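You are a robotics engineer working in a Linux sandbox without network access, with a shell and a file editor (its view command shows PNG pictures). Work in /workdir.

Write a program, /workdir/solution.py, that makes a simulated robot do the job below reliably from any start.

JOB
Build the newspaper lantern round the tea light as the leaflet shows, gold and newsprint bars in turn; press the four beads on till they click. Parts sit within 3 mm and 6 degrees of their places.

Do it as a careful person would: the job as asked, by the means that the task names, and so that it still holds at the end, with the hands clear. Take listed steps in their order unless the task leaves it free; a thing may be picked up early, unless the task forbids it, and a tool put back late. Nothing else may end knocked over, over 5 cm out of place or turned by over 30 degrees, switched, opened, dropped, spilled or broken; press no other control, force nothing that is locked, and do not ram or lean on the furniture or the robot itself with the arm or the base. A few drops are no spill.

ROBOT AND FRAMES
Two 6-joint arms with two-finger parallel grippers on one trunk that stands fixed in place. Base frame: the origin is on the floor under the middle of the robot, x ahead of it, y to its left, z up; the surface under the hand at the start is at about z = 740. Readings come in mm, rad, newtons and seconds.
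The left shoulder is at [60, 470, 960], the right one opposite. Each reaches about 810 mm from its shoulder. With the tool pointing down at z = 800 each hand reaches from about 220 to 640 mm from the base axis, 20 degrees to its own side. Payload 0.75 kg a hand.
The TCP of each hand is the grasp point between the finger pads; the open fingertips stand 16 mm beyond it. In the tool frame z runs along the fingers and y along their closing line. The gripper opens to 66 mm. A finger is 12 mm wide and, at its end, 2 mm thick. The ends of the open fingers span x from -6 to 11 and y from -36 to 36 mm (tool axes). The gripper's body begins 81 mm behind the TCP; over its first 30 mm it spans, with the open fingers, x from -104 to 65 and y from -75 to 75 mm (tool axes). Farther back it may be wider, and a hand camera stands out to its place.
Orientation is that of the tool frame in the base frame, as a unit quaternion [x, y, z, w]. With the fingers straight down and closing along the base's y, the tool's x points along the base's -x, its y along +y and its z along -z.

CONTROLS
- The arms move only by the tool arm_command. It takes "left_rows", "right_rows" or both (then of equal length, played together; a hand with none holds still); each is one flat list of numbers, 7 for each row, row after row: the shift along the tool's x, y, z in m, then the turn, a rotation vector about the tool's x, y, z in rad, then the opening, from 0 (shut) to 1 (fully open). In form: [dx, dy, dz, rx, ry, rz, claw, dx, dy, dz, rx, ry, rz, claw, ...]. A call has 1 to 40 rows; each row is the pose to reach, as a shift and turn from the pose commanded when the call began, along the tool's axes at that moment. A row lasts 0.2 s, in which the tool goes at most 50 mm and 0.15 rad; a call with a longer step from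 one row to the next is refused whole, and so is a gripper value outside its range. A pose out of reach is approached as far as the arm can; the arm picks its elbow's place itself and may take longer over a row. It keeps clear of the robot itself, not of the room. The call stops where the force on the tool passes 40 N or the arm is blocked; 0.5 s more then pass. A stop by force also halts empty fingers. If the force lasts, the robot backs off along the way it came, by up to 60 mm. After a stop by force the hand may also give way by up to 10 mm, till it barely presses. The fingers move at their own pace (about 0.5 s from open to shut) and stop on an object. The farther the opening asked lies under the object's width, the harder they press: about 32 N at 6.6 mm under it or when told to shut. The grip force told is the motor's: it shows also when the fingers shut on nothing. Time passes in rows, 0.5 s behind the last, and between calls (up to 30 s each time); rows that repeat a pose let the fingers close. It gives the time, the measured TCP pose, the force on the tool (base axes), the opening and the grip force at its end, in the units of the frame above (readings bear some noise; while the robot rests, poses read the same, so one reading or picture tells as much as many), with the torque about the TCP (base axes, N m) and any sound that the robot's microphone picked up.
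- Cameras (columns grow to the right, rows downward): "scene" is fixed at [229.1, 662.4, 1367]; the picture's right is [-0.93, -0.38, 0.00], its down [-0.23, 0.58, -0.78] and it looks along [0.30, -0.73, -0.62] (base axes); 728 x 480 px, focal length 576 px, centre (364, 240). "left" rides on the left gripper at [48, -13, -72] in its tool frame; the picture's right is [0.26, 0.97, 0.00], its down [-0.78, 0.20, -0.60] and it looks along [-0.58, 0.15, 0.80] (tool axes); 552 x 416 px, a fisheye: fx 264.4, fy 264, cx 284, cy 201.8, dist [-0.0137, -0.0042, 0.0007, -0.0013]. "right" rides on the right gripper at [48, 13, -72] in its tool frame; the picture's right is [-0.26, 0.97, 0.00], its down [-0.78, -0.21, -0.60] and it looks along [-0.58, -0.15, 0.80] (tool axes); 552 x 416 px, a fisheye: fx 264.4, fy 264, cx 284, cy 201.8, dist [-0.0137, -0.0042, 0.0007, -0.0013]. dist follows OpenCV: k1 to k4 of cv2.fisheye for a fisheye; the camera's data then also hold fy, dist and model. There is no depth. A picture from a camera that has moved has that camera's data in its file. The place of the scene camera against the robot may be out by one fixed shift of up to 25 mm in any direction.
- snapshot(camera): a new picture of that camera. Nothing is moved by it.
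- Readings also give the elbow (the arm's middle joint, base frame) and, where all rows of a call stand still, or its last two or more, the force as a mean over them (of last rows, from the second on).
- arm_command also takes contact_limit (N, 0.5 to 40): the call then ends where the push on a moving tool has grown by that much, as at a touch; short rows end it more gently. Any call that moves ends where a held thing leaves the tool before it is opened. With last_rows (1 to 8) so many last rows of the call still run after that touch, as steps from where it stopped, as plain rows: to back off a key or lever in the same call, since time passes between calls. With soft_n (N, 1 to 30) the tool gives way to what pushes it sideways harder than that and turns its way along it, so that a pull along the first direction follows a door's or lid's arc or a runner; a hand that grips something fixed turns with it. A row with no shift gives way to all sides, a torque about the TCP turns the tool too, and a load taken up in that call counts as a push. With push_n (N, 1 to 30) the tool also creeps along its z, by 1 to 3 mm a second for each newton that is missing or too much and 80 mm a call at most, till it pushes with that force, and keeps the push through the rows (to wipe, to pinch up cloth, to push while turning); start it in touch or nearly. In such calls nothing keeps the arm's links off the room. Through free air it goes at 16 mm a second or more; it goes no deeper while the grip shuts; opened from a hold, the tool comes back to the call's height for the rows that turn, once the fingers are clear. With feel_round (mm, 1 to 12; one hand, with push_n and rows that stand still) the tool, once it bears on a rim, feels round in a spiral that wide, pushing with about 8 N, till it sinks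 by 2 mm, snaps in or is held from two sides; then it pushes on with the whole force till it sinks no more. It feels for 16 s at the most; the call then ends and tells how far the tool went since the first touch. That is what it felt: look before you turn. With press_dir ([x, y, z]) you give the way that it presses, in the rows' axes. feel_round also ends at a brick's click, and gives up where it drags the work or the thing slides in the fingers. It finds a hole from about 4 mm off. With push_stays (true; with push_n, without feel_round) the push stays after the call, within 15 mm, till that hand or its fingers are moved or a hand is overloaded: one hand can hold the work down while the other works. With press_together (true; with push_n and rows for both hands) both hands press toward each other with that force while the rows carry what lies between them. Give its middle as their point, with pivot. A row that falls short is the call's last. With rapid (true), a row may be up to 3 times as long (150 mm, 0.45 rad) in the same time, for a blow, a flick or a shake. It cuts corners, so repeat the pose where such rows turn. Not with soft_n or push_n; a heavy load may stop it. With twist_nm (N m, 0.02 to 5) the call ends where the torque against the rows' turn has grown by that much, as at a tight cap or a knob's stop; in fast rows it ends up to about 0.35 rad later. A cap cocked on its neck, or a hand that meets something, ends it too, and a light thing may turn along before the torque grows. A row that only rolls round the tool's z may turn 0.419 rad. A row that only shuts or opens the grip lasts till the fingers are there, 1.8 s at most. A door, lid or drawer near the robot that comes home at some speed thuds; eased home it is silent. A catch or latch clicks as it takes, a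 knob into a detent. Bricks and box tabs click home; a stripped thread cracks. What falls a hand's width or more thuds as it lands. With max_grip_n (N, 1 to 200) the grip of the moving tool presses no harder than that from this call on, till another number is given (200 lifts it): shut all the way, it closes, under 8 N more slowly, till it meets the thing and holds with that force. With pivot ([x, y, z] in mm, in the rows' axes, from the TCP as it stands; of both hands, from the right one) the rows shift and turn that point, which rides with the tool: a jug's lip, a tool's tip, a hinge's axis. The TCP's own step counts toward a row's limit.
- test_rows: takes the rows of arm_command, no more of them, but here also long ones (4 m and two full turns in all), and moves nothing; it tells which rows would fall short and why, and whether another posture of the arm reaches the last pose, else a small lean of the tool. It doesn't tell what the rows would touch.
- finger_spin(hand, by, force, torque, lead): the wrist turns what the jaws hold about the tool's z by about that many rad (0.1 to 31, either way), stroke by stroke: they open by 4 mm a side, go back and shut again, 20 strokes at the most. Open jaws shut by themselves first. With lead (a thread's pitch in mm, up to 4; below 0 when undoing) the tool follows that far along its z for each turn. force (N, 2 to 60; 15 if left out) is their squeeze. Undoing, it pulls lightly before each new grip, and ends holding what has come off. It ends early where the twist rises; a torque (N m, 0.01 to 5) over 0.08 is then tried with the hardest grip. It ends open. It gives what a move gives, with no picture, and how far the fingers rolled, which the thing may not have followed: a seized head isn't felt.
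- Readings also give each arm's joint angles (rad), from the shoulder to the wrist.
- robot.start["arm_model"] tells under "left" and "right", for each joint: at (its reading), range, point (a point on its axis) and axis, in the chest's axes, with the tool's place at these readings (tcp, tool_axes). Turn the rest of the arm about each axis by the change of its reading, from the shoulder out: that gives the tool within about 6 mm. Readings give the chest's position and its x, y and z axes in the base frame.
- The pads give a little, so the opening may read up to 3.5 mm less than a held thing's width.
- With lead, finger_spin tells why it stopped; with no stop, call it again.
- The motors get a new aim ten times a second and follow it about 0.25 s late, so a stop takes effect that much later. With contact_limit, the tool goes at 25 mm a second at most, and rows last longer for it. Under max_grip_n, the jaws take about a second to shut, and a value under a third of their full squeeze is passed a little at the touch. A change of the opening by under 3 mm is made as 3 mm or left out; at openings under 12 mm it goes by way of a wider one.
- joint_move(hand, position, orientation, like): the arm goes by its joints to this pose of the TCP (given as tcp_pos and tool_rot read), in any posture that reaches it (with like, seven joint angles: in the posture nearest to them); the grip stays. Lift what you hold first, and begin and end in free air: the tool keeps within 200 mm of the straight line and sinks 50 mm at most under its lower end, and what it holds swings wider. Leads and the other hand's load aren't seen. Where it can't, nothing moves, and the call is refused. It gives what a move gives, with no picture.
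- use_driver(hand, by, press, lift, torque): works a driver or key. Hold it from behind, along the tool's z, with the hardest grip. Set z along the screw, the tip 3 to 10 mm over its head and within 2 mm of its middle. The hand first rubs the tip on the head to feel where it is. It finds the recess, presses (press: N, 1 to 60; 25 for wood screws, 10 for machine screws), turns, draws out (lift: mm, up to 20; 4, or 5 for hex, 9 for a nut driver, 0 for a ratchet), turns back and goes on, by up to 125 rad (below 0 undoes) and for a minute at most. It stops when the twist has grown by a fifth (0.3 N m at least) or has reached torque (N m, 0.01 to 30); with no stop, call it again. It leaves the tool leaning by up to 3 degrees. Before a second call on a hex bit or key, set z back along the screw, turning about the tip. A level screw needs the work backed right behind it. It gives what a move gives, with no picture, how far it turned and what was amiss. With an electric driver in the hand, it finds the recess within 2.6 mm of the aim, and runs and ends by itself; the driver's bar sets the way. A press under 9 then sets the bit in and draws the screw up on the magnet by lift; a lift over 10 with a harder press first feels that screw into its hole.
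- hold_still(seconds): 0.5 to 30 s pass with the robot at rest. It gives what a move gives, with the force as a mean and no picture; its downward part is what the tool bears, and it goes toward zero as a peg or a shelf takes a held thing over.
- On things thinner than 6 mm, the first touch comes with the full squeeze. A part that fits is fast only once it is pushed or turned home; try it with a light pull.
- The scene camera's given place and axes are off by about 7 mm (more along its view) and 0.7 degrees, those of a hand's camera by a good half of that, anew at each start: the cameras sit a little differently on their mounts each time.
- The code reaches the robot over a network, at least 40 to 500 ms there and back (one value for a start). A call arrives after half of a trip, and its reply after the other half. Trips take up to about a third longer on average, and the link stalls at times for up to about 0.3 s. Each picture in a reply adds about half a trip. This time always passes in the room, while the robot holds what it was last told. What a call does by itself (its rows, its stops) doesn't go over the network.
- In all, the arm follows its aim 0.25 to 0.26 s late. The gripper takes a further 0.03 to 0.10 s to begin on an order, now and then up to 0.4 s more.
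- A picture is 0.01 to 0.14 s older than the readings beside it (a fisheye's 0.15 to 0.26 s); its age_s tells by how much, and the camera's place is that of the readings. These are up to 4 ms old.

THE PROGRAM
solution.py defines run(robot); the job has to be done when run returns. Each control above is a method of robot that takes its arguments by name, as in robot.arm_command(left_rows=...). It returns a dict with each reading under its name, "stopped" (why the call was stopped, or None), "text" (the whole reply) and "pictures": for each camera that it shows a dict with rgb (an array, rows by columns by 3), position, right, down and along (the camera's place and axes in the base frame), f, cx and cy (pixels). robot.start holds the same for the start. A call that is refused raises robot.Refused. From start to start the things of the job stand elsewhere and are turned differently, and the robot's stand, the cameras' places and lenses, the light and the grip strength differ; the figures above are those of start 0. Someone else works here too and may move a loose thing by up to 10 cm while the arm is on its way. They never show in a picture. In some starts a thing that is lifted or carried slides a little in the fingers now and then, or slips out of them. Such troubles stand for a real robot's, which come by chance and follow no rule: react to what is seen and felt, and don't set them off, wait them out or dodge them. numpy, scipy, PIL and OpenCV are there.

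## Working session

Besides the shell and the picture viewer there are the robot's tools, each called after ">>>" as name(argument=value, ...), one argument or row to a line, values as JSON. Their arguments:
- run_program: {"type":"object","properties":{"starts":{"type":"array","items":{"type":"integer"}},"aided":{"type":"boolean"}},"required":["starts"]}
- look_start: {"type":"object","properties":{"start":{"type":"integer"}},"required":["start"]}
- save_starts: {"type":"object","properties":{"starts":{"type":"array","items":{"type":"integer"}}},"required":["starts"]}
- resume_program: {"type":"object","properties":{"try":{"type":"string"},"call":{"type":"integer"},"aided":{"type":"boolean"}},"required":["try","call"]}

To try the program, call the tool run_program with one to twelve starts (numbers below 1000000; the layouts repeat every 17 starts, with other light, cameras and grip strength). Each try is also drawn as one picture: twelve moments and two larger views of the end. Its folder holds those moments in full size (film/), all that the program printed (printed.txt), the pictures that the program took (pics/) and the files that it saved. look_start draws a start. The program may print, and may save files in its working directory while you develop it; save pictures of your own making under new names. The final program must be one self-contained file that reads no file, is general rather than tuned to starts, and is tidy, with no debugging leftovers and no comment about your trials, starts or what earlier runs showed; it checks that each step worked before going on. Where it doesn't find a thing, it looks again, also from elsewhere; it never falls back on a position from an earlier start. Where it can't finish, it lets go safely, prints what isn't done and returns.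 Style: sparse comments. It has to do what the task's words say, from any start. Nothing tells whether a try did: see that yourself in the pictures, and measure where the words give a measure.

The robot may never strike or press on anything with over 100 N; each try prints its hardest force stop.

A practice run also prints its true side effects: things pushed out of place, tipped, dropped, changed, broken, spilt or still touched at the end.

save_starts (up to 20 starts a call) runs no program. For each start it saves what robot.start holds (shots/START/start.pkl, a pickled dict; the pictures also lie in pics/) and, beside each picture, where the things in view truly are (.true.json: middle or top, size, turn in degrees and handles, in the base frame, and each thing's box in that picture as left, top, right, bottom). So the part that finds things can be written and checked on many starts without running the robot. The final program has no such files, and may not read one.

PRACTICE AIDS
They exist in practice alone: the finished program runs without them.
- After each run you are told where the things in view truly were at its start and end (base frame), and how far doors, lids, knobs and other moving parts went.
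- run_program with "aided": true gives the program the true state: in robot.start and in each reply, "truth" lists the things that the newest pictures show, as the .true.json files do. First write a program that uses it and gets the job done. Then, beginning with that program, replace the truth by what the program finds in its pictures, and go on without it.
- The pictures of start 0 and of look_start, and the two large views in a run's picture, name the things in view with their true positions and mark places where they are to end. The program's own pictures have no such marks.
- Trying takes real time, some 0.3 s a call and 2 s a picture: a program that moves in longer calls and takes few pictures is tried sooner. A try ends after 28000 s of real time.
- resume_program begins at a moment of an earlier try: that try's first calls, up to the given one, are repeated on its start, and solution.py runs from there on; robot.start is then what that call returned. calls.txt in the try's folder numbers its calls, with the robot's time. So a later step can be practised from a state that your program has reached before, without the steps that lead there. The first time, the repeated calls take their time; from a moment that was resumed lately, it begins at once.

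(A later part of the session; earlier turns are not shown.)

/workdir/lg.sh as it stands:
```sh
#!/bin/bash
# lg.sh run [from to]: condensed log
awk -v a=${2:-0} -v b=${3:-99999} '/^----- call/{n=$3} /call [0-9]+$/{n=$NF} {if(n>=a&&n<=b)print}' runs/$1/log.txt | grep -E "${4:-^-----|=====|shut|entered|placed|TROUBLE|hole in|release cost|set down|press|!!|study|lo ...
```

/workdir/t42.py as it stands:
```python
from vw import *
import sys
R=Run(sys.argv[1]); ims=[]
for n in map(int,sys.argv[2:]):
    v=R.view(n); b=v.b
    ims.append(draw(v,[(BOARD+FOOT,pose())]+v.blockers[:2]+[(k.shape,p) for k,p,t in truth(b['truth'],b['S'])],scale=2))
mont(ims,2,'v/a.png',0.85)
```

>>> run_program(
  starts=[11],
  aided=true,
)

```text
start 11: the program ran to its end; ended at 12 s after 62 calls; force stops 0; side effects: none; picture: runs/026_start11/film.png
truly, at the start (base frame, mm): battery tea light middle [334.0, -115.0, 770.0], turned -108.0 degrees; gold bar middle [330.0, -4.0, 759.0], turned 26.0 degrees; gold bar middle [579.0, -355.0, 756.0], turned 101.0 degrees; newsprint bar middle [363.0, 95.0, 759.0], turned 0.0 degrees; newsprint bar middle [363.0, -215.0, 759.0], turned 0.0 degrees; gold bar middle [363.0, 145.0, 759.0], turned 0.0 degrees; gold bar middle [513.0, -161.0, 759.0], turned -173.0 degrees; newsprint bar middle [562.0, -77.0, 759.0], turned -113.0 degrees; newsprint bar middle [330.0, -334.0, 758.0], turned 76.0 degrees; bangle crown middle [540.0, 92.0, 756.0], turned 174.0 degrees; top bead middle [615.0, -240.0, 748.0], turned 168.0 degrees; top bead middle [418.0, -320.0, 760.0], turned 130.0 degrees; top bead middle [286.0, -129.0, 748.0], turned -110.0 degrees; top bead middle [409.0, -153.0, 760.0], turned 86.0 degrees; lantern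 foot middle [458.0, -60.0, 797.0], turned -90.0 degrees; blue work board middle [438.0, -60.0, 751.0], turned -90.0 degrees
truly, at the end (base frame, mm): battery tea light middle [334.0, -115.0, 770.0], turned -108.0 degrees; gold bar middle [330.0, -4.0, 759.0], turned 26.0 degrees; gold bar middle [579.0, -355.0, 756.0], turned 101.0 degrees; newsprint bar middle [363.0, 95.0, 759.0], turned 0.0 degrees; newsprint bar middle [363.0, -215.0, 759.0], turned 0.0 degrees; gold bar middle [363.0, 145.0, 759.0], turned 0.0 degrees; gold bar middle [513.0, -161.0, 759.0], turned -173.0 degrees; newsprint bar middle [562.0, -77.0, 759.0], turned -113.0 degrees; newsprint bar middle [330.0, -334.0, 758.0], turned 76.0 degrees; bangle crown middle [540.0, 92.0, 756.0], turned 174.0 degrees; top bead middle [615.0, -240.0, 748.0], turned 168.0 degrees; top bead middle [418.0, -320.0, 760.0], turned 130.0 degrees; top bead middle [286.0, -129.0, 748.0], turned -110.0 degrees; top bead middle [409.0, -153.0, 760.0], turned 86.0 degrees; blue work board middle [438.0, -60.0, 751.0], turned -90.0 degrees; lantern foot middle [458.0, -60.0, 797.0], turned -90.0 degrees
right hand would fall short: row 1 (row 1: the arm would meet the robot's body; short by 65.0 mm and 0.0 rad; no clear posture reaches the last pose from here)
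every row is in reach
x 100 y -150 lowest tcp z 854.6875
x 170 y -150 lowest tcp z 852.34375
z 770 y -150 least x 204.21875
z 810 y -150 least x 193.4375
x 100 y 0 lowest tcp z 854.6875
x 170 y 0 lowest tcp z 854.6875
z 770 y 0 least x 206.015625
z 810 y 0 least x 193.4375
time_s: 8.4
left_tcp_pos: [271.0, 104.2, 1066.4]
left_tool_rot: [0.001, 1.0, 0.006, -0.002]
left_wrist_force: [-0.9, 2.2, -2.0]
left_moment: [-0.16, 0.0, -0.03]
left_width: 65.9
left_grip_force: 0.0
l
[ 1.42  0.35  2.24 -1.58  0.96  0.71] [ 1.47  0.44  2.45 -1.86  0.85  1.05]
time_s: 11.9
left_tcp_pos: [270.9, 104.1, 1066.4]
left_tool_rot: [0.001, 1.0, 0.006, -0.001]
left_wrist_force: [-0.7, 1.8, -1.1]
left_moment: [-0.11, 0.01, -0.02]
left_width: 65.9
left_grip_force: 0.1
left_joint angles: [1.049, 0.227, 0.0, 1.251, -0.003, 1.674, 1.047]
left_elbow: [122.9, 361.1, 1239.0]
right_tcp_pos: [279.2, -122.9, 867.0]
right_tool_rot: [0.724, -0.469, 0.361, -0.355]
right_wrist_force: [1.5, 3.4, 4.0]
right_moment: [-0.1, -0.12, -0.18]
right_width: 65.9
right_grip_force: 0.0
right_joint angles: [1.417, 0.354, 0.0, 2.241, -1.58, 0.958, 0.714]
right_elbow: [85.3, -312.0, 1220.8]
right hand out of reach, approached as far as the arm can: row 15 (row 15: the arm would meet the robot's body; short by 37.0 mm and 0.087 rad)
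right joints allow a turn about the tool's z of: [2.269, -0.524]
chest position: [-0.2, 0.1, 959.9]
chest axes: [[1.0, 0.0, 0.0], [0.0, 1.0, 0.0], [0.0, 
['stopped', 'text', 'time_s', 'left_tcp_pos', 'left_tool_rot', 'left_wrist_force', 'left_moment', 'left_width', 'left_grip_force', 'left_joint angles', 'left_elbow', 'right_tcp_pos', 'right_tool_rot', 'right_wrist_force', 'right_moment', 'right_width', 'right_grip_force', 'right_joint angles', 'right_elbow', 'right hand out of reach, approached as far as the arm can', "right joints allow a turn about the tool's z of", 'chest position', 'chest axes', 'truth', 'pictures']
```

```bash
cd /workdir; for r in 14 13 8; do echo == $r; grep -n '!!' runs/025_start$r/log.txt | grep -v 'heard' | cut -c1-130; done; ./lg.sh 025_start14 0 2000 | head -90
```

```text
== 14
212:  !! 104 arm_command stopped in row 1 (right hand): the force on the tool passed its limit at 40 N (the readings are from afte
== 13
740:  !! 369 arm_command stopped in row 6 (right hand): the force on the tool passed its limit at 40 N (the readings are from afte
== 8
1665:  !! 813 arm_command stopped in row 28 (left hand): the force on the tool passed its limit at 43 N (the readings are from aft
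----- call 24 sim 31 real 60
 study tea light 0.63 [103.7 -41.3 0. 0. 0. 0. ]
===== tea light 1.4 right 0 [103.7 -40.5 0. 0. 0. 0. ] [ 0. 0. 8.91 0.37 0.28 -1.81]
 shut 35.7 [-0.82 1.13 0.42 0.06 -0.14 0.31]
 release cost 0.2
 entered 0.93 2.91 4.5
 entered 0.69 0.84 4.5
----- call 91 sim 146 real 226
 placed 0.78 0.0
----- call 93 sim 146 real 228
===== gold bar 0.1 right 0 [ -94.3 -104.8 7. 0. 0. 0. ] [ 0. 0. -5. 0. -0. 0.]
 !! 104 arm_command stopped in row 1 (right hand): the force on the tool passed its limit at 40 N (the readings are from after the stop); the commanded pose is now the me
 shut 8.7 [ 0.33 1.34 1.99 0.22 0.74 -0.07]
 release cost 0.0
 entered 1.51 66.05 73.0
----- call 124 sim 205 real 335
 placed 2.79 5.49
 lose TRUE [-41. 1. 25.] yaw 90 tilt 0
TROUBLE a gold bar slipped from the fingers
----- call 141 sim 240 real 379
===== gold bar 0.1 right 0 [-41.5 1.3 25. -0. 0. 1.58] [ 0. 0. -5. 0. -0. 0.]
 confirm 0.59 [-41.5 2.1 25. -0. 0. 1.53]
 lose TRUE [-41. 1. 25.] yaw 90 tilt 0
TROUBLE a gold bar is not where it was
----- call 154 sim 279 real 431
===== gold bar 0.1 right 0 [-41.5 0.8 25. -0. 0. 1.58] [ 0. 0. -5. 0. -0. 0.]
 confirm 0.66 [-42.3 1.7 25. -0. 0. 1.55]
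 shut 4.9 [-1.44 -0.18 -0.96 -1. -0.11 -0.11]
 release cost 0.0
 entered 5.79 50.69 73.0
TROUBLE a gold bar is not as it should be in the fingers
----- call 208 sim 371 real 651
 release cost 0.6
 entered 6.96 84.0 73.0
TROUBLE a gold bar is not as it should be in the fingers
----- call 257 sim 451 real 878
 release cost inf
 set down 3.5 [ -45. -125. 13.83 0.04 0.11 2.64]
 lose TRUE [ -37. -124. 7.] yaw 154 tilt 0
TROUBLE a gold bar was set down
----- call 267 sim 469 real 908
===== gold bar 0.1 right 0 [-136.8 29.7 7. -0. 0. 1.74] [ 0. 0. -5. 0. -0. 0.]
 shut 4.9 [ 2.51 -1.29 2.73 -1.53 0.36 -0.42]
 release cost 0.0
TROUBLE a gold bar is not as it should be in the fingers
----- call 296 sim 522 real 998
 release cost 0.0
TROUBLE a gold bar is not as it should be in the fingers
----- call 319 sim 555 real 1072
 release cost 0.0
 set down 2.4 [-95. 75. 7.67 -0.09 -0.05 1.01]
 lose TRUE [-91. 73. 7.] yaw 56 tilt 0
TROUBLE a gold bar was set down
----- call 331 sim 586 real 1109
===== gold bar 1.7 right 0 [ -95.2 -204.8 7. -0. 0. 0.01] [ 0. 0. -3.55 0. 0.3 0. ]
 shut 4.9 [-0.87 -0. 1.41 0.59 1.41 -0. ]
 release cost 1.4
 entered 3.31 76.51 73.0
 entered 2.59 74.21 73.0
TROUBLE a gold bar is not as it should be in the fingers
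----- call 417 sim 708 real 1371
 release cost 1.2
TROUBLE a gold bar is not as it should be in the fingers
----- call 422 sim 714 real 1381
 release cost 1.1
 set down 4.6 [ -70. -200. 8.75 0.07 -0.02 0.45]
 lose TRUE [ -67. -200. 7.] yaw 26 tilt 0
TROUBLE a gold bar was set down
----- call 432 sim 732 real 1404
===== gold bar 1.9 left 0 [-95.2 206. 7. -0. 0. 0.01] [ 0. 0. -2.65 0. 0.5 0. ]
 shut 4.9 [ 0.68 -0.94 0.29 0.05 0.42 -0.54]
 release cost 1.2
 entered 2.2 50.44 73.0
----- call 474 sim 800 real 1587
 placed 6.83 8.28
 lose TRUE [-42. 6. 34.] yaw 86 tilt 5
TROUBLE a gold bar did not stay in its place
 closer 0.31 [-50.4 9.5 28. 1.28 1.09 1.09]
----- call 502 sim 860 real 1656
===== gold bar 0.1 right 0 [ -66.8 -198. 7. -0. 0. 0.48] [ 0. 0. -5. 0. -0. 0.]
 shut 4.9 [ 0.95 -0.15 1.16 -0.07 1.72 -0.16]
 release cost 0.0
 entered 3.39 52.51 73.0
 entered 1.53 62.46 73.0
----- call 571 sim 970 real 1900
 placed 1.73 26.34
 lose TRUE [-40. 2. 38.] yaw 90 tilt 0
TROUBLE a gold bar slipped from the fingers
----- call 597 sim 1023 real 1974
===== gold bar 0.1 right 0 [ -36. -124.8 7. -0. 0. 2.69] [ 0. 0. -5. 0. -0. 3.14]
```

```bash
cd /workdir; ./lg.sh 025_start13 356 372 '.' | grep -v '^ *fit' | tail -32; echo; ./lg.sh 025_start8 790 816 '.' | grep -v '^ *fit' | tail -30
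```

```text
 [ 0.14 41.67 67.97] TRUE [ 0. 41. 67.] yaw -180 tilt 0 call 356
 placed 0.54 1.02
----- call 356 sim 593 real 1018
===== newsprint bar 7.4 right 1 [ 68.3 -303.5 -2. 1.57 -0.02 -0.02] [ 0. -3.9 -2.24 -1.05 -0. 0. ]
 look right [-0.29 4.38 -0.28 -0.66 -0.14 0.67] 1.0 88
 [ 69.99 -304.03 -2.02] TRUE [ 70. -304. -2.] yaw 179 tilt 90 call 358
 settle [-0.09 -1.21 3.42]
 settle [ 1.44 -1.59 3.36]
 settle [ 2.21 -3.89 3.51]
 look right [0. 0. 0. 0. 0. 0.] 0.0 0
 [ 71.64 -298.62 -2. ] TRUE [ 71. -304. -2.] yaw 179 tilt 90 call 362
 settle [0.41 0.71 3.17]
 settle [ 0.99 -0.67 3.17]
 settle [ 0.19 -1.36 3.08]
 look right [0. 0. 0. 0. 0. 0.] 0.46 31
 [ 71.93 -299.11 -1.99] TRUE [ 71. -304. -2.] yaw 179 tilt 90 call 366
 settle [ 0.22 -0.87 2.98]
 settle [ 1.46 -0.69 3.05]
 !! 369 arm_command stopped in row 6 (right hand): the force on the tool passed its limit at 40 N (the readings are from after the stop); the commanded pose is now the me
TROUBLE stopped in row 6 (right hand): the force on the tool passed its limit at 40 N (the readings are from after the stop); the commanded pose is now the measured one
----- call 370 sim 616 real 1043
===== newsprint bar 7.4 right 1 [ 71.93 -299.11 -1.99 1.57 -0.03 -0.03] [ 0. -3.9 -2.24 -1.05 -0. 0. ]
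 look right [-0.04 -3.79 0.33 0.46 0.05 -0.3 ] 1.0 84

 [144.01 -33.23 -3.39] TRUE [144. -33. -4.] yaw -30 tilt 155 call 795
 settle [1.09 0.55 3.84]
 settle [ 0.74 -0.1 3.92]
 settle [1.72 0.55 3.7 ]
 look right [ 0.05 -0.2 -0.03 0. -0.03 0. ] 0.7 70
 [144.14 -33.4 -3.48] TRUE [144. -33. -4.] yaw -30 tilt 155 call 799
 settle [1.44 0.44 3.87]
 settle [1.67 0.62 3.85]
 settle [0.96 0.17 3.68]
 look right [-0.06 0.05 -0.04 -0. -0.01 0.01] 0.71 70
 [144.2 -33.39 -3.55] TRUE [144. -33. -4.] yaw -30 tilt 155 call 803
 shut 16.9 [-2.04 -2.18 2.14 0.85 -0.36 0.14]
 look right [-0.08 0.08 -0.29 0.03 0. -0.01] 0.75 77
 [142.85 -35.57 15.34] TRUE [142. -35. 15.] yaw -30 tilt 153 call 806
 hole 0.44 [ 0.67 0.09 -0.74]
 hole in tool [ 0.57 0.03 -0.82] expected [ 0.54 -0.02 -0.84]
 release cost inf
 set down 11.3 [-95. 100. 7.6 -0. 1.63 0.08]
 look right [ 0.45 -0.04 0.03 -0.03 0.06 0.06] 0.96 88
 settle [ 0.28 -0.38 1.91]
 lose TRUE [-97. 104. 9.] yaw 99 tilt 75
TROUBLE a bead was set down
 vantage left 0.5 [ 1.07 0.62 1.21 -0.24 1.5 -0.39]
 !! 813 arm_command stopped in row 28 (left hand): the force on the tool passed its limit at 43 N (the readings are from after the stop); the commanded pose is now the me
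TROUBLE stopped in row 28 (left hand): the force on the tool passed its limit at 43 N (the readings are from after the stop); the commanded pose is now the measured one
 vantage left 0.5 [ 1.07 0.62 1.21 -0.24 1.5 -0.39]
 look left [-0.22 -0.03 -0.04 -0.02 0.15 -0.15] 1.0 206
 vantage left 0.48 [ 0.83 0.69 1.08 -0.28 1.23 -1.38]
 look left [ 0.42 -0.52 0.1 0.07 0.02 -0.01] 0.93 159
 find bead 0.64 [-97.2 102. 7. 0. 0. 0. ]
```

```bash
cd /workdir; ./lg.sh 025_start14 95 125 '.' | head -70; ./lg.sh 025_start14 267 296 '.' | tail -45
```

```text
 [ -95.28 -105.72 6.99] TRUE [ -95. -105. 7.] yaw 0 tilt 0 call 95
 settle [1.25 0.57 1.86]
 settle [0.85 0.43 1.87]
 settle [ 1.56 -1.37 1.91]
 look right [-0.03 -0.03 0.03 -0.02 -0. -0.05] 0.62 21
 fit gold bar [ 0.81 1.58 -0. -0. 0. -0.46] 0.65 98
 [ -94.46 -104.14 6.99] TRUE [ -95. -105. 7.] yaw 0 tilt 0 call 99
 settle [1.68 0.99 1.77]
 settle [-0.97 -1.48 1.89]
 settle [ 1.05 -1.54 1.96]
 look right [ 0.13 -0.03 -0.01 -0.01 0. -0.02] 0.64 23
 fit gold bar [ 0.05 -0.4 0.01 0.01 0.01 0.05] 0.65 101
 [ -94.42 -104.54 6.99] TRUE [ -95. -105. 7.] yaw 0 tilt 0 call 103
 !! 104 arm_command stopped in row 1 (right hand): the force on the tool passed its limit at 40 N (the readings are from after the stop); the commanded pose is now the me
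 shut 8.7 [ 0.33 1.34 1.99 0.22 0.74 -0.07]
 release cost 0.0
 vantage left 4.34 [ 1.45 0.51 1.7 -1.58 0.99 -1.12]
 look left [ 0.63 1.26 0.19 -0.13 -0.28 0.27] 0.99 247
 look right [ 0.19 -1.01 1.16 -0.21 0.04 -0.19] 0.94 231
 fit gold bar [ 0.5 -0.29 2.3 0.14 -1.41 -0.21] 0.76 96
 [-37.7 0.16 129.61] TRUE [-39. 0. 130.] yaw 90 tilt 2 call 112
 foot [-0.07 0.07 -0.06 0. 0. -0.16] part [-37.7 0.16 129.61 0.76 -2.34 89.38]
 settle [ 4.35 -2.45 15.95]
 settle [ 1.71 -1.76 11.08]
 settle [0.69 0.63 9.55]
 settle [-0.15 -1.18 2.27]
 look left [ 0.22 0.13 0.01 0.01 -0.02 0. ] 0.97 205
 look right [ 0.19 -0.19 -0.05 -0.04 0.04 -0.03] 0.92 206
 fit gold bar [ 0.03 0.1 0.53 0.08 2.25 -0.57] 0.73 86
 [-42.35 -0.03 104.59] TRUE [-43. 0. 105.] yaw 90 tilt 1 call 118
 fit gold bar [ 0.03 0.11 0.53 0.08 2.24 -0.56] 0.73 86
 [-42.35 -0.03 104.59] TRUE [-43. 0. 105.] yaw 90 tilt 1 call 118
 fit gold bar [ 0.03 0.1 0.53 0.08 2.26 -0.57] 0.73 86
 [-42.35 -0.03 104.59] TRUE [-43. 0. 105.] yaw 90 tilt 1 call 118
 fit gold bar [ 0.02 0.1 0.53 0.08 2.24 -0.57] 0.73 86
 [-42.35 -0.04 104.59] TRUE [-43. 0. 105.] yaw 90 tilt 1 call 118
 foot [-0.03 0.08 -0.04 0.01 0. -0.11] part [-42.35 -0.03 104.59 -2.14 1.01 88.79]
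 offset [ 0.9 81.34]
 look left [ 0.13 0.08 -0.03 0.01 -0.02 0. ] 0.98 196
 look right [ 0.04 -0. 0.03 -0.02 0.02 -0.03] 0.93 226
 fit gold bar [-0.31 0.06 0.01 -0.07 -0.41 -0.31] 0.8 99
 [-41.33 0.79 90.79] TRUE [-42. 1. 91.] yaw 90 tilt 2 call 121
 foot [ 0.01 0.03 -0.06 0. 0. -0.08] part [-41.33 0.79 90.79 -0.57 -0.78 88.73]
 entered 1.51 66.05 73.0
----- call 124 sim 205 real 335
 look left [-0.04 0.25 0.14 -0.01 -0.01 0.03] 0.96 232
 look right [0.62 0.9 0.51 0.16 0.02 0.07] 0.94 239
 fit gold bar [-0.17 0.3 -3.26 -0.04 -0.41 -0.12] 0.56 69
 settle [2.43 0.88 2.95]
 look right [-0.05 -0.07 0.03 -0.01 -0. -0.04] 0.7 60
 fit gold bar [ 0.52 -0.06 -0.04 -0.04 -0.01 -0.23] 0.86 129
 [-136.27 30.22 6.9 ] TRUE [-136. 29. 7.] yaw 100 tilt 0 call 277
 settle [ 0.34 -1.5 0.02]
 settle [ 1.22 -0.32 -0.06]
 settle [-1.36 0.77 2.72]
 look right [ 0.01 -0.07 -0.03 -0. -0.01 -0. ] 0.74 60
 fit gold bar [-0.49 -0.06 -0.03 -0.04 -0.01 0.21] 0.79 124
 [-136.13 29.75 6.88] TRUE [-136. 29. 7.] yaw 100 tilt 0 call 281
 shut 4.9 [ 2.51 -1.29 2.73 -1.53 0.36 -0.42]
 release cost 0.0
 vantage left 4.06 [ 1.45 0.51 1.7 -1.58 0.99 -1.12]
 look left [-0.3 0.28 -0.15 -0.03 -0.16 0.02] 0.68 145
 look right [0. 0. 0. 0. 0. 0.] 0.5 120
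 fit gold bar [ 0.44 -0.32 1.16 0.19 -2.26 0.07] 0.58 88
 [-37.43 -0.38 129.14] TRUE [-37. -1. 130.] yaw 90 tilt 1 call 290
 fit gold bar [ 0.45 -0.32 1.16 0.19 -2.26 0.07] 0.58 88
 [-37.43 -0.38 129.14] TRUE [-37. -1. 130.] yaw 90 tilt 1 call 290
 fit gold bar [ 0.38 -0.36 0.89 0.22 -2.71 0.2 ] 0.62 92
 [-37.39 -0.44 128.88] TRUE [-37. -1. 130.] yaw 90 tilt 1 call 290
 fit gold bar [-2.63 -0.17 2. -0. -1.91 -0.12] 0.4 69
 [-37.6 -3.46 129.96] TRUE [-37. -1. 130.] yaw 90 tilt 1 call 290
 foot [-0.01 0.01 0.01 0. -0. -0.15] part [-37.39 -0.44 128.88 1.62 -3.36 89.72]
 settle [ 4.44 -2.2 16.24]
 settle [ 1.59 0.02 13.41]
 settle [ 0.7 -0.4 10.32]
 settle [ 0.42 -0.52 7.21]
 look left [ 0.01 0.18 -0.11 0.01 -0.04 -0.01] 0.69 127
 look right [0. 0. 0. 0. 0. 0.] 0.53 110
 fit gold bar [-2.08 0.29 1.35 -0.13 2.62 -0.51] 0.38 58
 [-41.89 -1.56 110.42] TRUE [-42. 1. 110.] yaw 89 tilt 3 call 296
 fit gold bar [-2.08 0.29 1.35 -0.14 2.63 -0.5 ] 0.38 59
 [-41.9 -1.56 110.42] TRUE [-42. 1. 110.] yaw 89 tilt 3 call 296
 fit gold bar [-2.09 0.29 1.34 -0.14 2.62 -0.51] 0.37 58
 [-41.89 -1.57 110.42] TRUE [-42. 1. 110.] yaw 89 tilt 3 call 296
 fit gold bar [-2.08 0.29 1.34 -0.14 2.61 -0.51] 0.36 57
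 [-41.89 -1.57 110.42] TRUE [-42. 1. 110.] yaw 89 tilt 3 call 296
TROUBLE a gold bar is not as it should be in the fingers
----- call 296 sim 522 real 998
 release cost 0.0
 vantage left 4.79 [ 1.12 0.37 2.26 -2.87 0.9 0.48]
 look left [ 0.29 -0.26 0.33 0.16 0.21 0.03] 0.62 110
 look right [0. 0. 0. 0. 0. 0.] 0.53 115
 fit gold bar [ 0.03 0.01 0.66 -0.12 1.64 -0.56] 0.64 70
```

```bash
cd /workdir; python t42.py 025_start14 289 290 295 296
```

```text
(no output)
```

View /workdir/v/a.png

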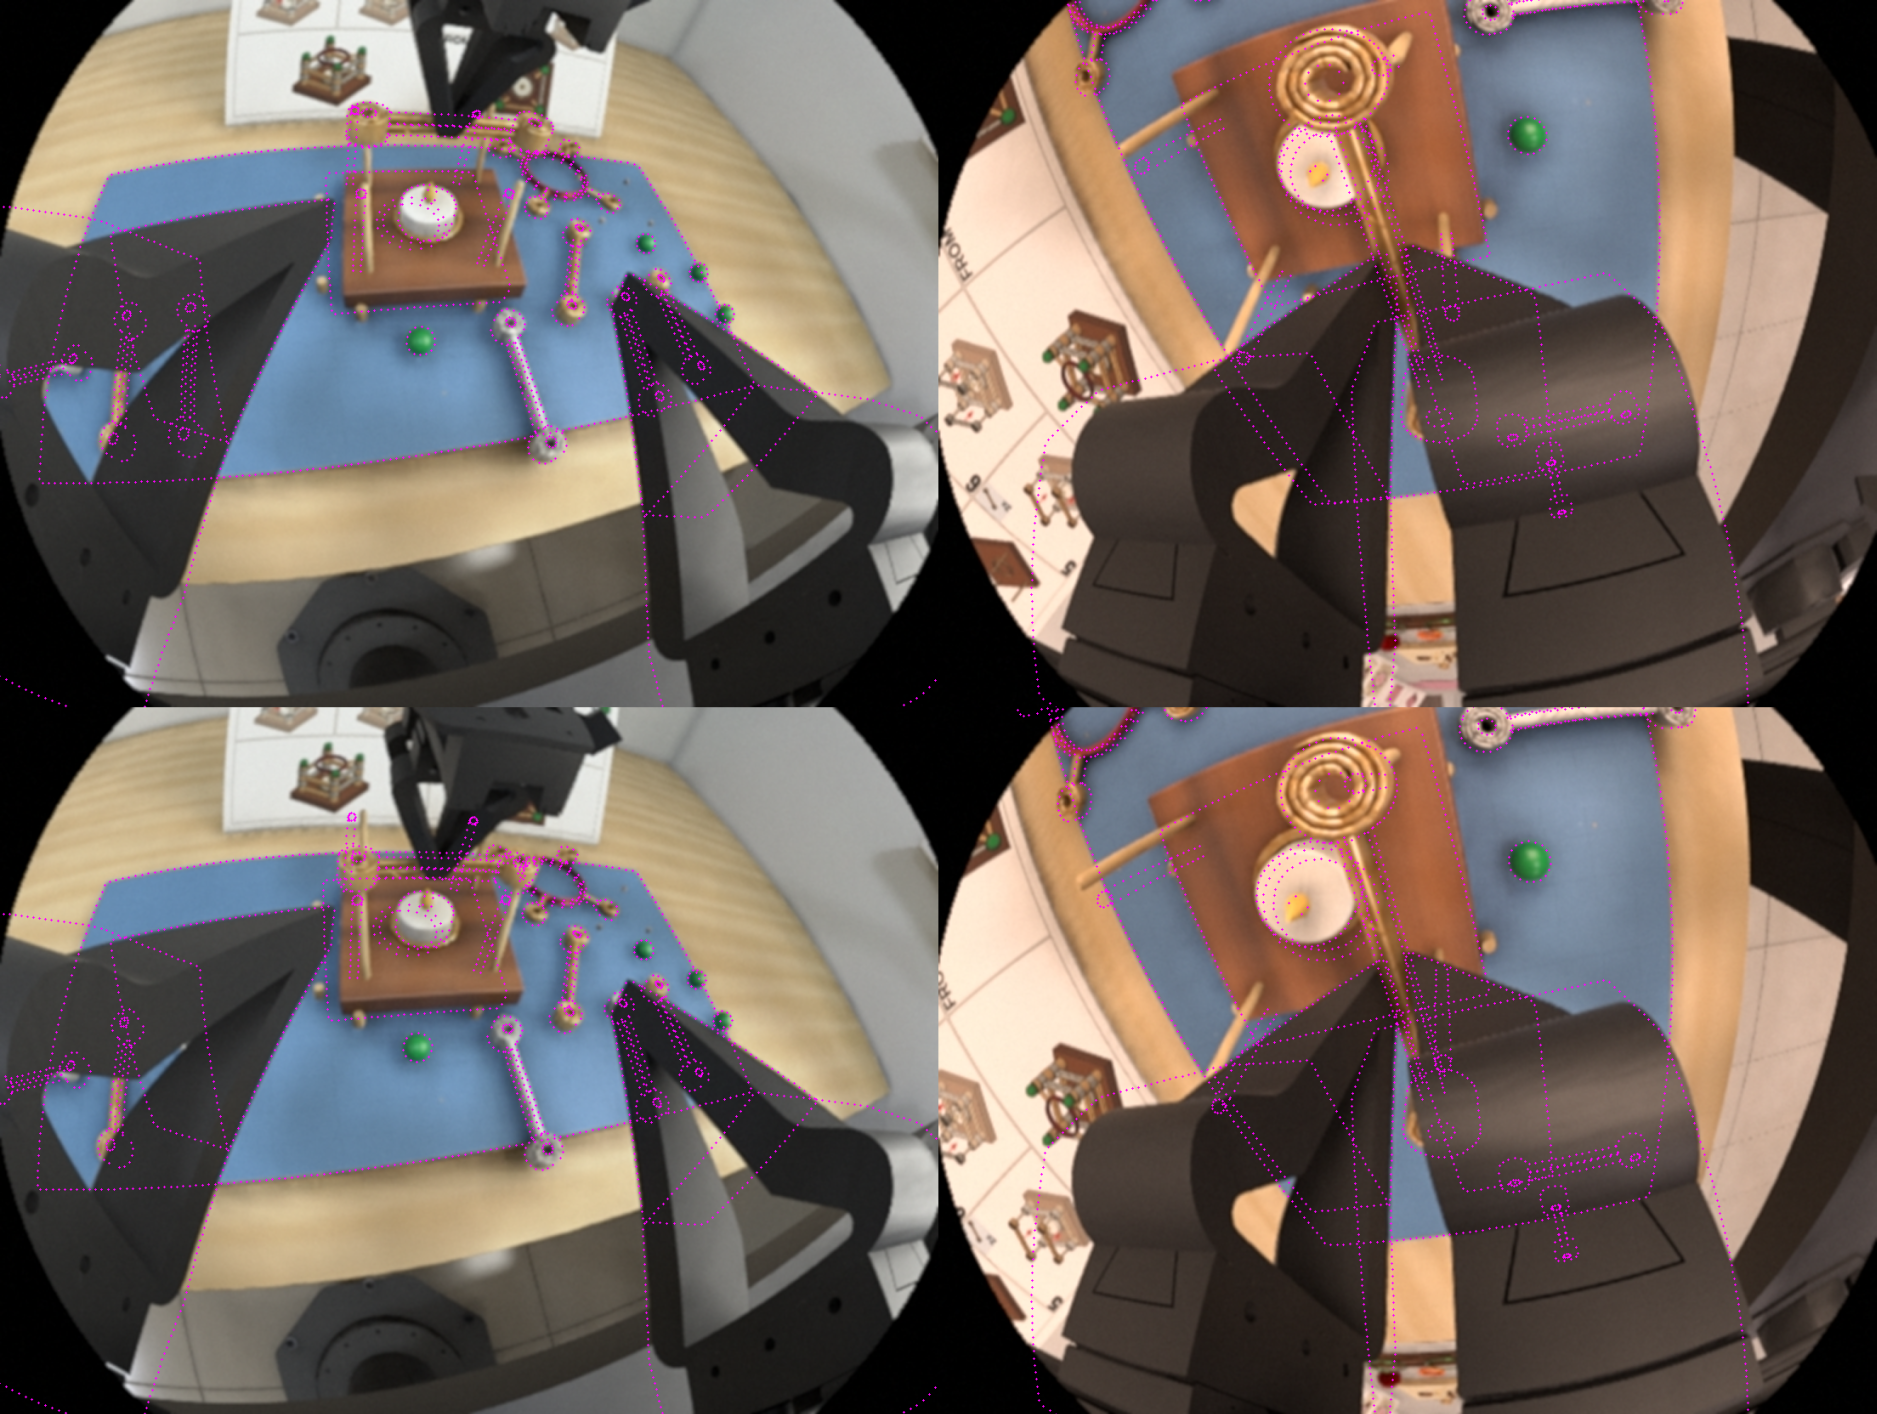

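```bash
cd /workdir; for r in 025_start8 025_start11 025_start13 025_start14; do echo == $r; awk '/=====/{printf "\n%s %s %s h%s: ",$2,$3,$4,$5; p=1} p&&/settle/{gsub(/[\[\]]/," "); printf "%s ",$4} p&&/shut/{p=0; printf "| w %s",$2}' runs/$r/log.txt | cut -c1-110; echo; done
```

```text
== 025_start8

tea light 0.6 hright: 1.4 -0.73 | w 35.9
gold bar 0.8 hleft: 1.45 -0.97 -0.51 | w 5.0
gold bar 1.8 hright: 1.1 | w 5.0
newsprint bar 0.3 hright: 1.9 -0.33 | w 5.0
newsprint bar 0.6 hleft: 1.05 | w 5.0
newsprint bar 0.2 hright: 2.32 -0.46 | w 5.0
gold bar 0.3 hright: 1.32 0.82 -0.29 | w 5.0
gold bar 2.2 hleft: 0.74 0.17 0.06 | w 5.0
newsprint bar 0.4 hright: 1.05 | w 5.0
newsprint bar 8.1 hright: -0.24 | w 17.7
newsprint bar 0.4 hleft: -0.55 | w 4.6
crown 1.2 left h0: 0.63 | w 3.3
bead 0.6 right h0: 2.62 -0.45 | w 16.6
bead 0.6 right h0: 1.18 1.86 0.08 | w 16.9
bead 1.5 right h0: 2.18 0.6 0.85 -0.27 | w 15.9
bead 1.4 right h0: 1.69 0.55 1.07 | w 16.5
bead 1.4 right h0: 1.07 1.28 -1.81 | w 16.6
bead 1.4 right h0: 2.14 -0.85 1.06 | w 16.6
bead 1.2 right h0: 2.33 1.02 | w 16.5
bead 20.0 right h1: 4.01 4.09 4.02 3.84 3.92 3.7 3.87 3.85 3.68 | w 16.9

== 025_start11

tea light 0.2 hright: 13.18 -0.57 -1.56 -0.68 -0.46 | w 35.8
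gold bar 0.1 hright: 0.31 1.12 | w 4.8
gold bar 1.2 hright: 0.54 -0.45 0.2 | w 4.8
newsprint bar 0.1 hright: 1.84 0.57 0.12 | w 4.8
newsprint bar 2.0 hleft: 0.25 0.08 0.1 0.13 | w 4.8
gold bar 0.8 hright: -0.27 0.78 | w 4.8
gold bar 1.6 hleft: 0.66 | w 4.8
newsprint bar 0.6 hright: 2.66 0.55 -0.36 | w 4.8
newsprint bar 5.7 hright: -0.35 -0.28 | w 4.8
crown 2.6 left h0: 2.23 1.97 1.86 | w 3.4
bead 0.5 right h0: 176.39 170.29 156.6 190.91 165.91 177.75 131.82 153.9 104.67 | w 0.0
bead 0.8 right h0: 189.45 237.13 134.72 206.75 128.03 189.19 286.61 262.58 251.38 | w 0.0
bead 0.9 right h0: 
bead 0.6 right h0: 
bead 0.6 right h0: 1.58 1.68 -0.1 | w 16.0
bead 1.6 right h0: 0.38 | w 16.0
bead 0.7 right h0: 0.61 0.56 -2.29 0.05 | w 16.2
bead 0.7 right h0: 1.5 1.27 0.05 0.18 0.05 | w 16.1
bead 0.8 right h0: 2.06 -0.21 | w 16.4
bead 0.7 right h0: 0.77 0.04 -0.64 | w 16.5
bead 0.7 right h0: 0.5 0.37 0.14 -0.16 | w 16.0
bead 0.7 right h0: -1.14 | w 16.5

== 025_start13

tea light 1.3 hright: 0.6 | w 35.9
gold bar 1.6 hleft: -0.15 1.63 -0.21 | w 5.1
gold bar 4.5 hright: 2.68 -0.34 | w 5.1
newsprint bar 1.3 hright: 3.29 1.36 1.27 0.99 -2.55 -2.49 -0.87 | w 5.1
newsprint bar 4.7 hleft: 0.41 | w 5.1
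gold bar 1.8 hleft: 0.65 1.8 0.65 | w 5.1
gold bar 5.0 hright: 2.79 1.2 -0.31 | w 5.1
newsprint bar 1.9 hleft: 0.81 -0.95 | w 5.1
newsprint bar 7.4 hright: 3.42 3.36 3.51 3.17 3.17 3.08 2.98 3.05 
newsprint bar 7.4 hright: 1.23 | w 11.7
newsprint bar 1.5 hright: 0.73 | w 5.1
crown 2.6 left h0: 0.45 0.52 | w 3.1
bead 1.2 right h0: 3.3 0.83 -2.81 1.82 0.49 | w 16.8
bead 1.1 right h0: 1.04 | w 16.0
bead 1.1 right h0: 1.77 -0.5 0.43 | w 16.8
bead 1.1 right h0: 0.64 0.74 | w 16.0
bead 1.1 right h0: 1.34 -0.25 | w 16.4
bead 1.1 right h0: 1.32 -0.14 -0.21 | w 16.0
bead 1.1 right h0: 1.24 0.55 | w 16.8
bead 1.9 right h0: 0.54 0.23 0.33 | w 16.0
bead 1.1 left h0: -0.32 | w 16.8
bead 1.1 left h0: -1.36 -1.74 -1.58 | w 16.8

== 025_start14

tea light 1.4 hright: -1.4 1.64 -2.42 0.9 | w 35.7
gold bar 0.1 hright: 1.86 1.87 1.91 1.77 1.89 1.96 | w 8.7
gold bar 0.1 hright: 
gold bar 0.1 hright: 15.74 12.54 10.96 5.93 5.34 2.65 2.34 -0.65 -0.64 | w 4.9
gold bar 0.1 hright: 15.7 12.34 10.22 6.22 4.83 2.95 0.02 -0.06 2.72 | w 4.9
gold bar 1.7 hright: 14.81 11.25 9.54 7.51 4.69 2.15 | w 4.9
gold bar 1.9 hleft: 2.18 0.23 | w 4.9
gold bar 0.1 hright: 14.46 11.67 8.9 7.47 4.32 3.56 1.11 | w 4.9
gold bar 0.1 hright: 15.23 11.25 10.3 8.35 5.04 2.88 2.47 0.57 | w 4.9
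```

```bash
cd /workdir; ./lg.sh 025_start11 558 800 '^-----|=====|shut|entered|placed|TROUBLE|hole in|release cost|set down|press|lies|lose|offset' | cut -c1-150 | head -90
```

```text
----- call 559 sim 995 real 1627
===== bead 0.6 right 0 [-172.76 -69.46 -4.47 0. 0. 0. ] [ 0. 0. -3. 0. -0. 0.]
 shut 16.0 [-1.64 0.18 -1.55 -0.05 0.41 0.16]
 hole in tool [ 0.02 -0.05 1. ] expected [0.01 0. 1. ]
 release cost 0.9
 offset [ 1.68 13.39]
 offset [ 1.01 11.21]
 offset [ 1.18 10.88]
 offset [ 1.28 12.74]
 entered 0.56 7.96 9.0
TROUBLE a bead does not go into its place
----- call 595 sim 1052 real 1727
 hole in tool [ 0.04 -0.03 1. ] expected [ 0.02 -0.05 1. ]
 release cost 0.9
 offset [ 0.35 12.53]
 entered 0.56 3.26 9.0
----- call 614 sim 1085 real 1819
 placed 0.67 3.31
 press 0 14 right lean 0.0 True [-1.09 -0.38 0.29]
 press after TRUE [-42. -42. 91.] yaw -86 tilt 0
----- call 626 sim 1098 real 1867
 lies bead [ 157.42 -179.49 -2.3 ] yaw 0 tilt 0 TRUE [ 157. -180. -4.] yaw 168 tilt 131
 lies bead [ 157.55 -179.6 -2.46] yaw 0 tilt 0 TRUE [ 157. -180. -4.] yaw 168 tilt 131
 lies bead [ 157.57 -179.75 -2.45] yaw 0 tilt 0 TRUE [ 157. -180. -4.] yaw 168 tilt 131
===== bead 1.6 right 0 [ 157.57 -179.75 -2.45 0. 0. 0. ] [ 0.86 0.23 -2.87 0.04 -0.3 0.26]
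 shut 16.0 [-2.05 0.12 0.75 0.14 -0.01 -0.7 ]
 hole in tool [-0.76 0.2 -0.61] expected [ 0.3 -0. 0.96]
 release cost inf
 set down 10.9 [-95. 100. 7.6 -1.98 -0.1 -2.02]
 lose TRUE [-94. 96. 9.] yaw -90 tilt 79
TROUBLE a bead was set down
 lies bead [-94.68 95.02 8.41] yaw 0 tilt 0 TRUE [-94. 96. 9.] yaw -90 tilt 79
----- call 665 sim 1189 real 2010
 lies bead [-95.21 95.58 9.12] yaw 0 tilt 0 TRUE [-94. 96. 9.] yaw -90 tilt 79
 lies bead [-95.23 95.5 9.25] yaw 0 tilt 0 TRUE [-94. 96. 9.] yaw -90 tilt 79
 lies bead [-95.23 95.5 9.25] yaw 0 tilt 0 TRUE [-94. 96. 9.] yaw -90 tilt 79
===== bead 0.7 right 0 [-95.23 95.5 9.25 0. 0. 0. ] [ 0.32 0.32 -2.97 0.06 -0.14 0.78]
 shut 16.2 [ 1.3 0.36 -0.57 0.21 0.24 -0.02]
 hole in tool None expected [0.15 0. 0.99]
 release cost inf
 set down 10.4 [ 5. -125. 7.6 -0.86 1.49 -1.65]
 lose TRUE [ 7. -129. 9.] yaw -74 tilt 79
TROUBLE a bead was set down
 lies bead [ 5.35 -130.42 7.88] yaw 0 tilt 0 TRUE [ 7. -129. 9.] yaw -74 tilt 79
----- call 710 sim 1287 real 2200
 lies bead [ 5.96 -129.52 7.5 ] yaw -36 tilt 83 TRUE [ 7. -129. 9.] yaw -74 tilt 79
 lies bead [ 6.19 -129.71 7.19] yaw -36 tilt 83 TRUE [ 7. -129. 9.] yaw -74 tilt 79
 lies bead [ 6.17 -129.8 7.37] yaw -36 tilt 83 TRUE [ 7. -129. 9.] yaw -74 tilt 79
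 lies bead [-47.36 -92.11 8.37] yaw 0 tilt 0 TRUE [-49. -93. 8.] yaw 86 tilt 0
 lies bead [-48.09 -88.81 6.06] yaw 0 tilt 0 TRUE [-49. -93. 8.] yaw 86 tilt 0
 lies bead [-48. -91.34 7.26] yaw 0 tilt 0 TRUE [-49. -93. 8.] yaw 86 tilt 0
===== bead 0.7 right 0 [-48. -91.34 7.26 0. 0. 0. ] [-0.12 0.43 -2.97 0.14 -0.11 1.83]
 shut 16.1 [-0.27 -1.18 -0.35 -0.5 -0.07 0.17]
 hole in tool None expected [ 0.15 -0. 0.99]
 release cost inf
 set down 10.6 [ -95. -100. 7.6 0. 2.22 -2.22]
 lose TRUE [ -96. -101. 8.] yaw -21 tilt 0
TROUBLE a bead was set down
 lies bead [ -96.43 -100.45 7.18] yaw 0 tilt 0 TRUE [ -96. -101. 8.] yaw -21 tilt 0
----- call 763 sim 1417 real 2434
 lies bead [ -40.21 -260.45 7.77] yaw 0 tilt 0 TRUE [ -40. -260. 8.] yaw 130 tilt 0
 lies bead [ -40.15 -260.53 7.74] yaw 0 tilt 0 TRUE [ -40. -260. 8.] yaw 130 tilt 0
 lies bead [ -40.3 -260.49 7.63] yaw 0 tilt 0 TRUE [ -40. -260. 8.] yaw 130 tilt 0
===== bead 0.8 right 0 [ -40.3 -260.49 7.63 0. 0. 0. ] [-0. -0.45 -2.97 -0.12 -0.12 -1.57]
 shut 16.4 [ 0.19 -0.92 -0.57 0.42 -0.44 -0.26]
 hole in tool None expected [0.14 0. 0.99]
 release cost inf
 set down 10.0 [-95. 75. 7.6 -1.14 1.14 -1.25]
 lose TRUE [-93. 72. 8.] yaw -52 tilt 0
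TROUBLE a bead was set down
```

```bash
cd /workdir; ./lg.sh 025_start11 626 800 'hole|TRUE.*call|=====|vantage' | cut -c1-110 | head -120
```

```text
 vantage right 0.84 [ 0.59 0.74 1.43 -0.73 0.76 1.49]
 vantage right 1.54 [ 0.11 0.8 1.36 0.96 0.85 -2.73]
 [ 157.42 -179.49 -2.3 ] TRUE [ 157. -180. -4.] yaw 168 tilt 131 call 630
 hole 0.02 [0.4 0.85 0.35]
 vantage right 6.8 [ 0.63 0.92 1.06 -0.64 1.15 1.69]
 [ 157.55 -179.6 -2.46] TRUE [ 157. -180. -4.] yaw 168 tilt 131 call 632
 hole 0.05 [0.46 0.51 0.72]
 vantage right 7.58 [ 0.11 0.8 1.36 0.96 0.86 -2.73]
 [ 157.57 -179.75 -2.45] TRUE [ 157. -180. -4.] yaw 168 tilt 131 call 634
 hole 0.05 [0.46 0.51 0.72]
===== bead 1.6 right 0 [ 157.57 -179.75 -2.45 0. 0. 0. ] [ 0.86 0.23 -2.87 0.04 -0.3 0.26]
 [ 157.25 -178.85 -2.72] TRUE [ 157. -180. -4.] yaw 168 tilt 131 call 636
 [ 158.07 -179.02 -2.49] TRUE [ 157. -180. -4.] yaw 168 tilt 131 call 638
 [ 159.6 -178.65 36.88] TRUE [ 158. -179. 36.] yaw 169 tilt 135 call 641
 vantage left 1.63 [0.82 0.57 2.14 2.56 1.12 1.78]
 [-105.49 -1.47 130.03] TRUE [-105. -3. 128.] yaw -117 tilt 145 call 644
 vantage left 1.8 [0.91 0.38 2.15 2.64 0.71 1.77]
 [-103.4 -1.45 132.54] TRUE [-103. 0. 132.] yaw 12 tilt 80 call 647
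 vantage left 1.8 [ 0.71 0.57 2.01 2.15 0.97 -1.86]
 [-103.32 -0.17 137.5 ] TRUE [-103. -3. 136.] yaw -97 tilt 154 call 650
 vantage left 2.21 [ 0.71 0.57 2.01 2.15 0.97 -1.86]
 [-106.92 -2.04 132.01] TRUE [-105. -3. 131.] yaw -106 tilt 120 call 654
 hole 0.4 [-0.78 0.2 -0.59]
 hole in tool [-0.76 0.2 -0.61] expected [ 0.3 -0. 0.96]
 vantage right 0.44 [ 1.23 0.7 1.15 -0.45 1.17 -1.75]
 vantage left 0.58 [ 0.63 0.65 1.22 0.11 1.6 -0.2 ]
 [-94.68 95.02 8.41] TRUE [-94. 96. 9.] yaw -90 tilt 79 call 665
 hole 0.0 [0.91 0.2 0.35]
 vantage left 0.8 [ 0.67 0.69 1.51 0.77 0.92 -1.77]
 vantage right 1.38 [ 1.32 0.69 1.75 -1.54 0.7 0.42]
 [-95.21 95.58 9.12] TRUE [-94. 96. 9.] yaw -90 tilt 79 call 670
 hole 0.0 [0.91 0.2 0.35]
 vantage left 2.07 [0.56 0.96 1.17 0.92 1.43 2.33]
 [-95.23 95.5 9.25] TRUE [-94. 96. 9.] yaw -90 tilt 79 call 674
 hole 0.0 [0.91 0.2 0.35]
 vantage left 2.74 [0.56 0.96 1.17 0.92 1.43 2.33]
 [-95.23 95.5 9.25] TRUE [-94. 96. 9.] yaw -90 tilt 79 call 677
 hole 0.0 [0.91 0.2 0.35]
===== bead 0.7 right 0 [-95.23 95.5 9.25 0. 0. 0. ] [ 0.32 0.32 -2.97 0.06 -0.14 0.78]
 [-96.44 96.59 8.99] TRUE [-94. 96. 9.] yaw -90 tilt 79 call 679
 [-92.71 97.04 9.68] TRUE [-94. 96. 9.] yaw -90 tilt 79 call 681
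 [-93.25 96.73 9.99] TRUE [-94. 96. 9.] yaw -90 tilt 79 call 685
 [-94.61 94.35 49.88] TRUE [-95. 94. 48.] yaw -107 tilt 76 call 688
 vantage left 1.73 [ 0.7 0.55 1.98 2.12 0.96 -2.62]
 [-104.6 -0.7 132.35] TRUE [-104. -3. 130.] yaw -81 tilt 18 call 691
 vantage left 1.56 [ 0.71 0.57 2. 2.15 0.98 -1.86]
 [-105.76 -0.88 129.67] TRUE [-104. -1. 130.] yaw -92 tilt 124 call 694
 vantage left 1.72 [ 0.71 0.57 2. 2.15 0.98 -1.86]
 [-103.36 0.78 137.22] TRUE [-103. -1. 138.] yaw -64 tilt 43 call 697
 vantage left 2.13 [ 0.71 0.57 2. 2.15 0.98 -1.86]
 [-104.22 0.05 129.7 ] TRUE [-104. -2. 129.] yaw -30 tilt 84 call 700
 hole 0.07 [0.97 0.22 0.1 ]
 hole in tool None expected [0.15 0. 0.99]
 vantage right 0.5 [ 0.73 0.62 1.24 -0.29 1.11 -1.48]
 vantage right 0.41 [ 1.08 0.39 1.66 -0.44 1.14 -1.05]
 [ 5.35 -130.42 7.88] TRUE [ 7. -129. 9.] yaw -74 tilt 79 call 710
 hole 0.0 [-0.15 -0.95 0.27]
 vantage right 0.67 [ 0.27 0.71 1.45 0.72 1.16 -2.03]
 vantage right 1.44 [ 0.94 0.52 1.88 -1.02 0.81 1.03]
 [ 5.96 -129.52 7.5 ] TRUE [ 7. -129. 9.] yaw -74 tilt 79 call 714
 hole 0.18 [-0.7 -0.7 -0.1]
 vantage right 5.01 [0.2 1.1 0.88 0.81 1.75 2.22]
 [ 6.19 -129.71 7.19] TRUE [ 7. -129. 9.] yaw -74 tilt 79 call 716
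 hole 0.18 [-0.7 -0.7 -0.1]
 vantage right 5.96 [ 1.13 0.66 1.79 -1.12 1.09 -2.17]
 [ 6.17 -129.8 7.37] TRUE [ 7. -129. 9.] yaw -74 tilt 79 call 719
 hole 0.18 [-0.7 -0.7 -0.1]
 vantage right 0.97 [ 0.38 0.6 1.67 0.79 1.01 -2.04]
 vantage left 1.19 [ 1.3 1.07 0.95 -1.13 0.77 -0.21]
 [-47.36 -92.11 8.37] TRUE [-49. -93. 8.] yaw 86 tilt 0 call 725
 hole 0.0 [-0.6 0.44 0.67]
 vantage right 1.57 [ 1.1 0.53 1.86 -0.94 0.91 1.11]
 [-48.09 -88.81 6.06] TRUE [-49. -93. 8.] yaw 86 tilt 0 call 727
 hole 0.0 [0.05 0.91 0.4 ]
 vantage right 4.46 [0.46 1.05 0.83 0.55 1.79 2.89]
 [-48. -91.34 7.26] TRUE [-49. -93. 8.] yaw 86 tilt 0 call 729
 hole 0.0 [-0.01 0.96 0.27]
===== bead 0.7 right 0 [-48. -91.34 7.26 0. 0. 0. ] [-0.12 0.43 -2.97 0.14 -0.11 1.83]
 [-49.22 -94.38 7.17] TRUE [-49. -93. 8.] yaw 86 tilt 0 call 732
 [-48.13 -90.85 8.34] TRUE [-49. -93. 8.] yaw 86 tilt 0 call 735
 [-48.23 -91.14 9.11] TRUE [-49. -93. 8.] yaw 86 tilt 0 call 739
 [-50.27 -92.37 50.23] TRUE [-50. -94. 54.] yaw 85 tilt 11 call 742
 vantage left 1.79 [ 0.7 0.55 1.98 2.12 0.96 -2.62]
 [-106.29 -0.73 132.58] TRUE [-105. -4. 130.] yaw 22 tilt 77 call 745
 vantage left 1.57 [ 0.71 0.57 2. 2.15 0.98 -1.86]
 [-105.19 -1.1 130.74] TRUE [-103. -2. 133.] yaw -104 tilt 52 call 748
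 vantage left 1.68 [ 0.71 0.57 2. 2.15 0.98 -1.86]
 [-102.58 0.38 136.55] TRUE [-102. -4. 139.] yaw 80 tilt 36 call 751
 vantage left 2.12 [ 0.71 0.57 2. 2.15 0.98 -1.86]
 [-105.74 -0.66 130.02] TRUE [-106. -2. 133.] yaw 84 tilt 14 call 754
 hole -0.0 [0.03 0. 1. ]
 hole in tool None expected [ 0.15 -0. 0.99]
 vantage right 0.39 [0.65 0.39 1.6 0.26 1.22 0.55]
 vantage right 0.38 [0.51 0.28 1.78 0.03 1.3 0.53]
 [ -96.43 -100.45 7.18] TRUE [ -96. -101. 8.] yaw -21 tilt 0 call 763
 hole 0.0 [0.88 0.37 0.3 ]
 vantage right 0.74 [-0.04 0.41 2.04 0.87 0.9 -2.21]
 vantage right 1.04 [ 0.77 0.5 1.86 -0.59 1.13 2.32]
 [ -40.21 -260.45 7.77] TRUE [ -40. -260. 8.] yaw 130 tilt 0 call 767
 hole 0.0 [0.92 0.37 0.14]
 vantage right 1.87 [0.28 0.96 1.02 0.2 1.88 2.34]
 [ -40.15 -260.53 7.74] TRUE [ -40. -260. 8.] yaw 130 tilt 0 call 769
 hole 0.0 [-0.98 -0.2 -0.01]
 vantage right 3.73 [ 0.8 0.26 2.39 -1.38 0.65 1.36]
 [ -40.3 -260.49 7.63] TRUE [ -40. -260. 8.] yaw 130 tilt 0 call 771
 hole 0.0 [ 0.78 -0.47 -0.42]
===== bead 0.8 right 0 [ -40.3 -260.49 7.63 0. 0. 0. ] [-0. -0.45 -2.97 -0.12 -0.12 -1.57]
 [ -39.9 -260.59 7.65] TRUE [ -40. -260. 8.] yaw 130 tilt 0 call 773
 [ -39.84 -260.52 7.78] TRUE [ -40. -260. 8.] yaw 130 tilt 0 call 776
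 [ -39.92 -260.25 51.36] TRUE [ -40. -259. 54.] yaw 126 tilt 12 call 779
 vantage left 1.77 [ 0.67 0.54 1.85 1.76 0.91 -1.51]
 [-104.44 -0.01 130.09] TRUE [-105. -4. 128.] yaw -28 tilt 77 call 783
 vantage left 1.54 [ 0.71 0.57 2. 2.15 0.98 -1.86]
 [-105. -0.61 131.36] TRUE [-102. -2. 133.] yaw 161 tilt 53 call 786
 vantage left 1.63 [ 0.71 0.57 2. 2.15 0.98 -1.86]
 [-102.49 0.43 136.96] TRUE [-102. -3. 138.] yaw -36 tilt 37 call 789
 vantage left 2.09 [ 0.71 0.57 2. 2.15 0.98 -1.86]
 [-104.58 -0.44 129.2 ] TRUE [-104. -2. 131.] yaw -38 tilt 15 call 792
 hole -0.0 [0.03 0. 1. ]
 hole in tool None expected [0.14 0. 0.99]
```

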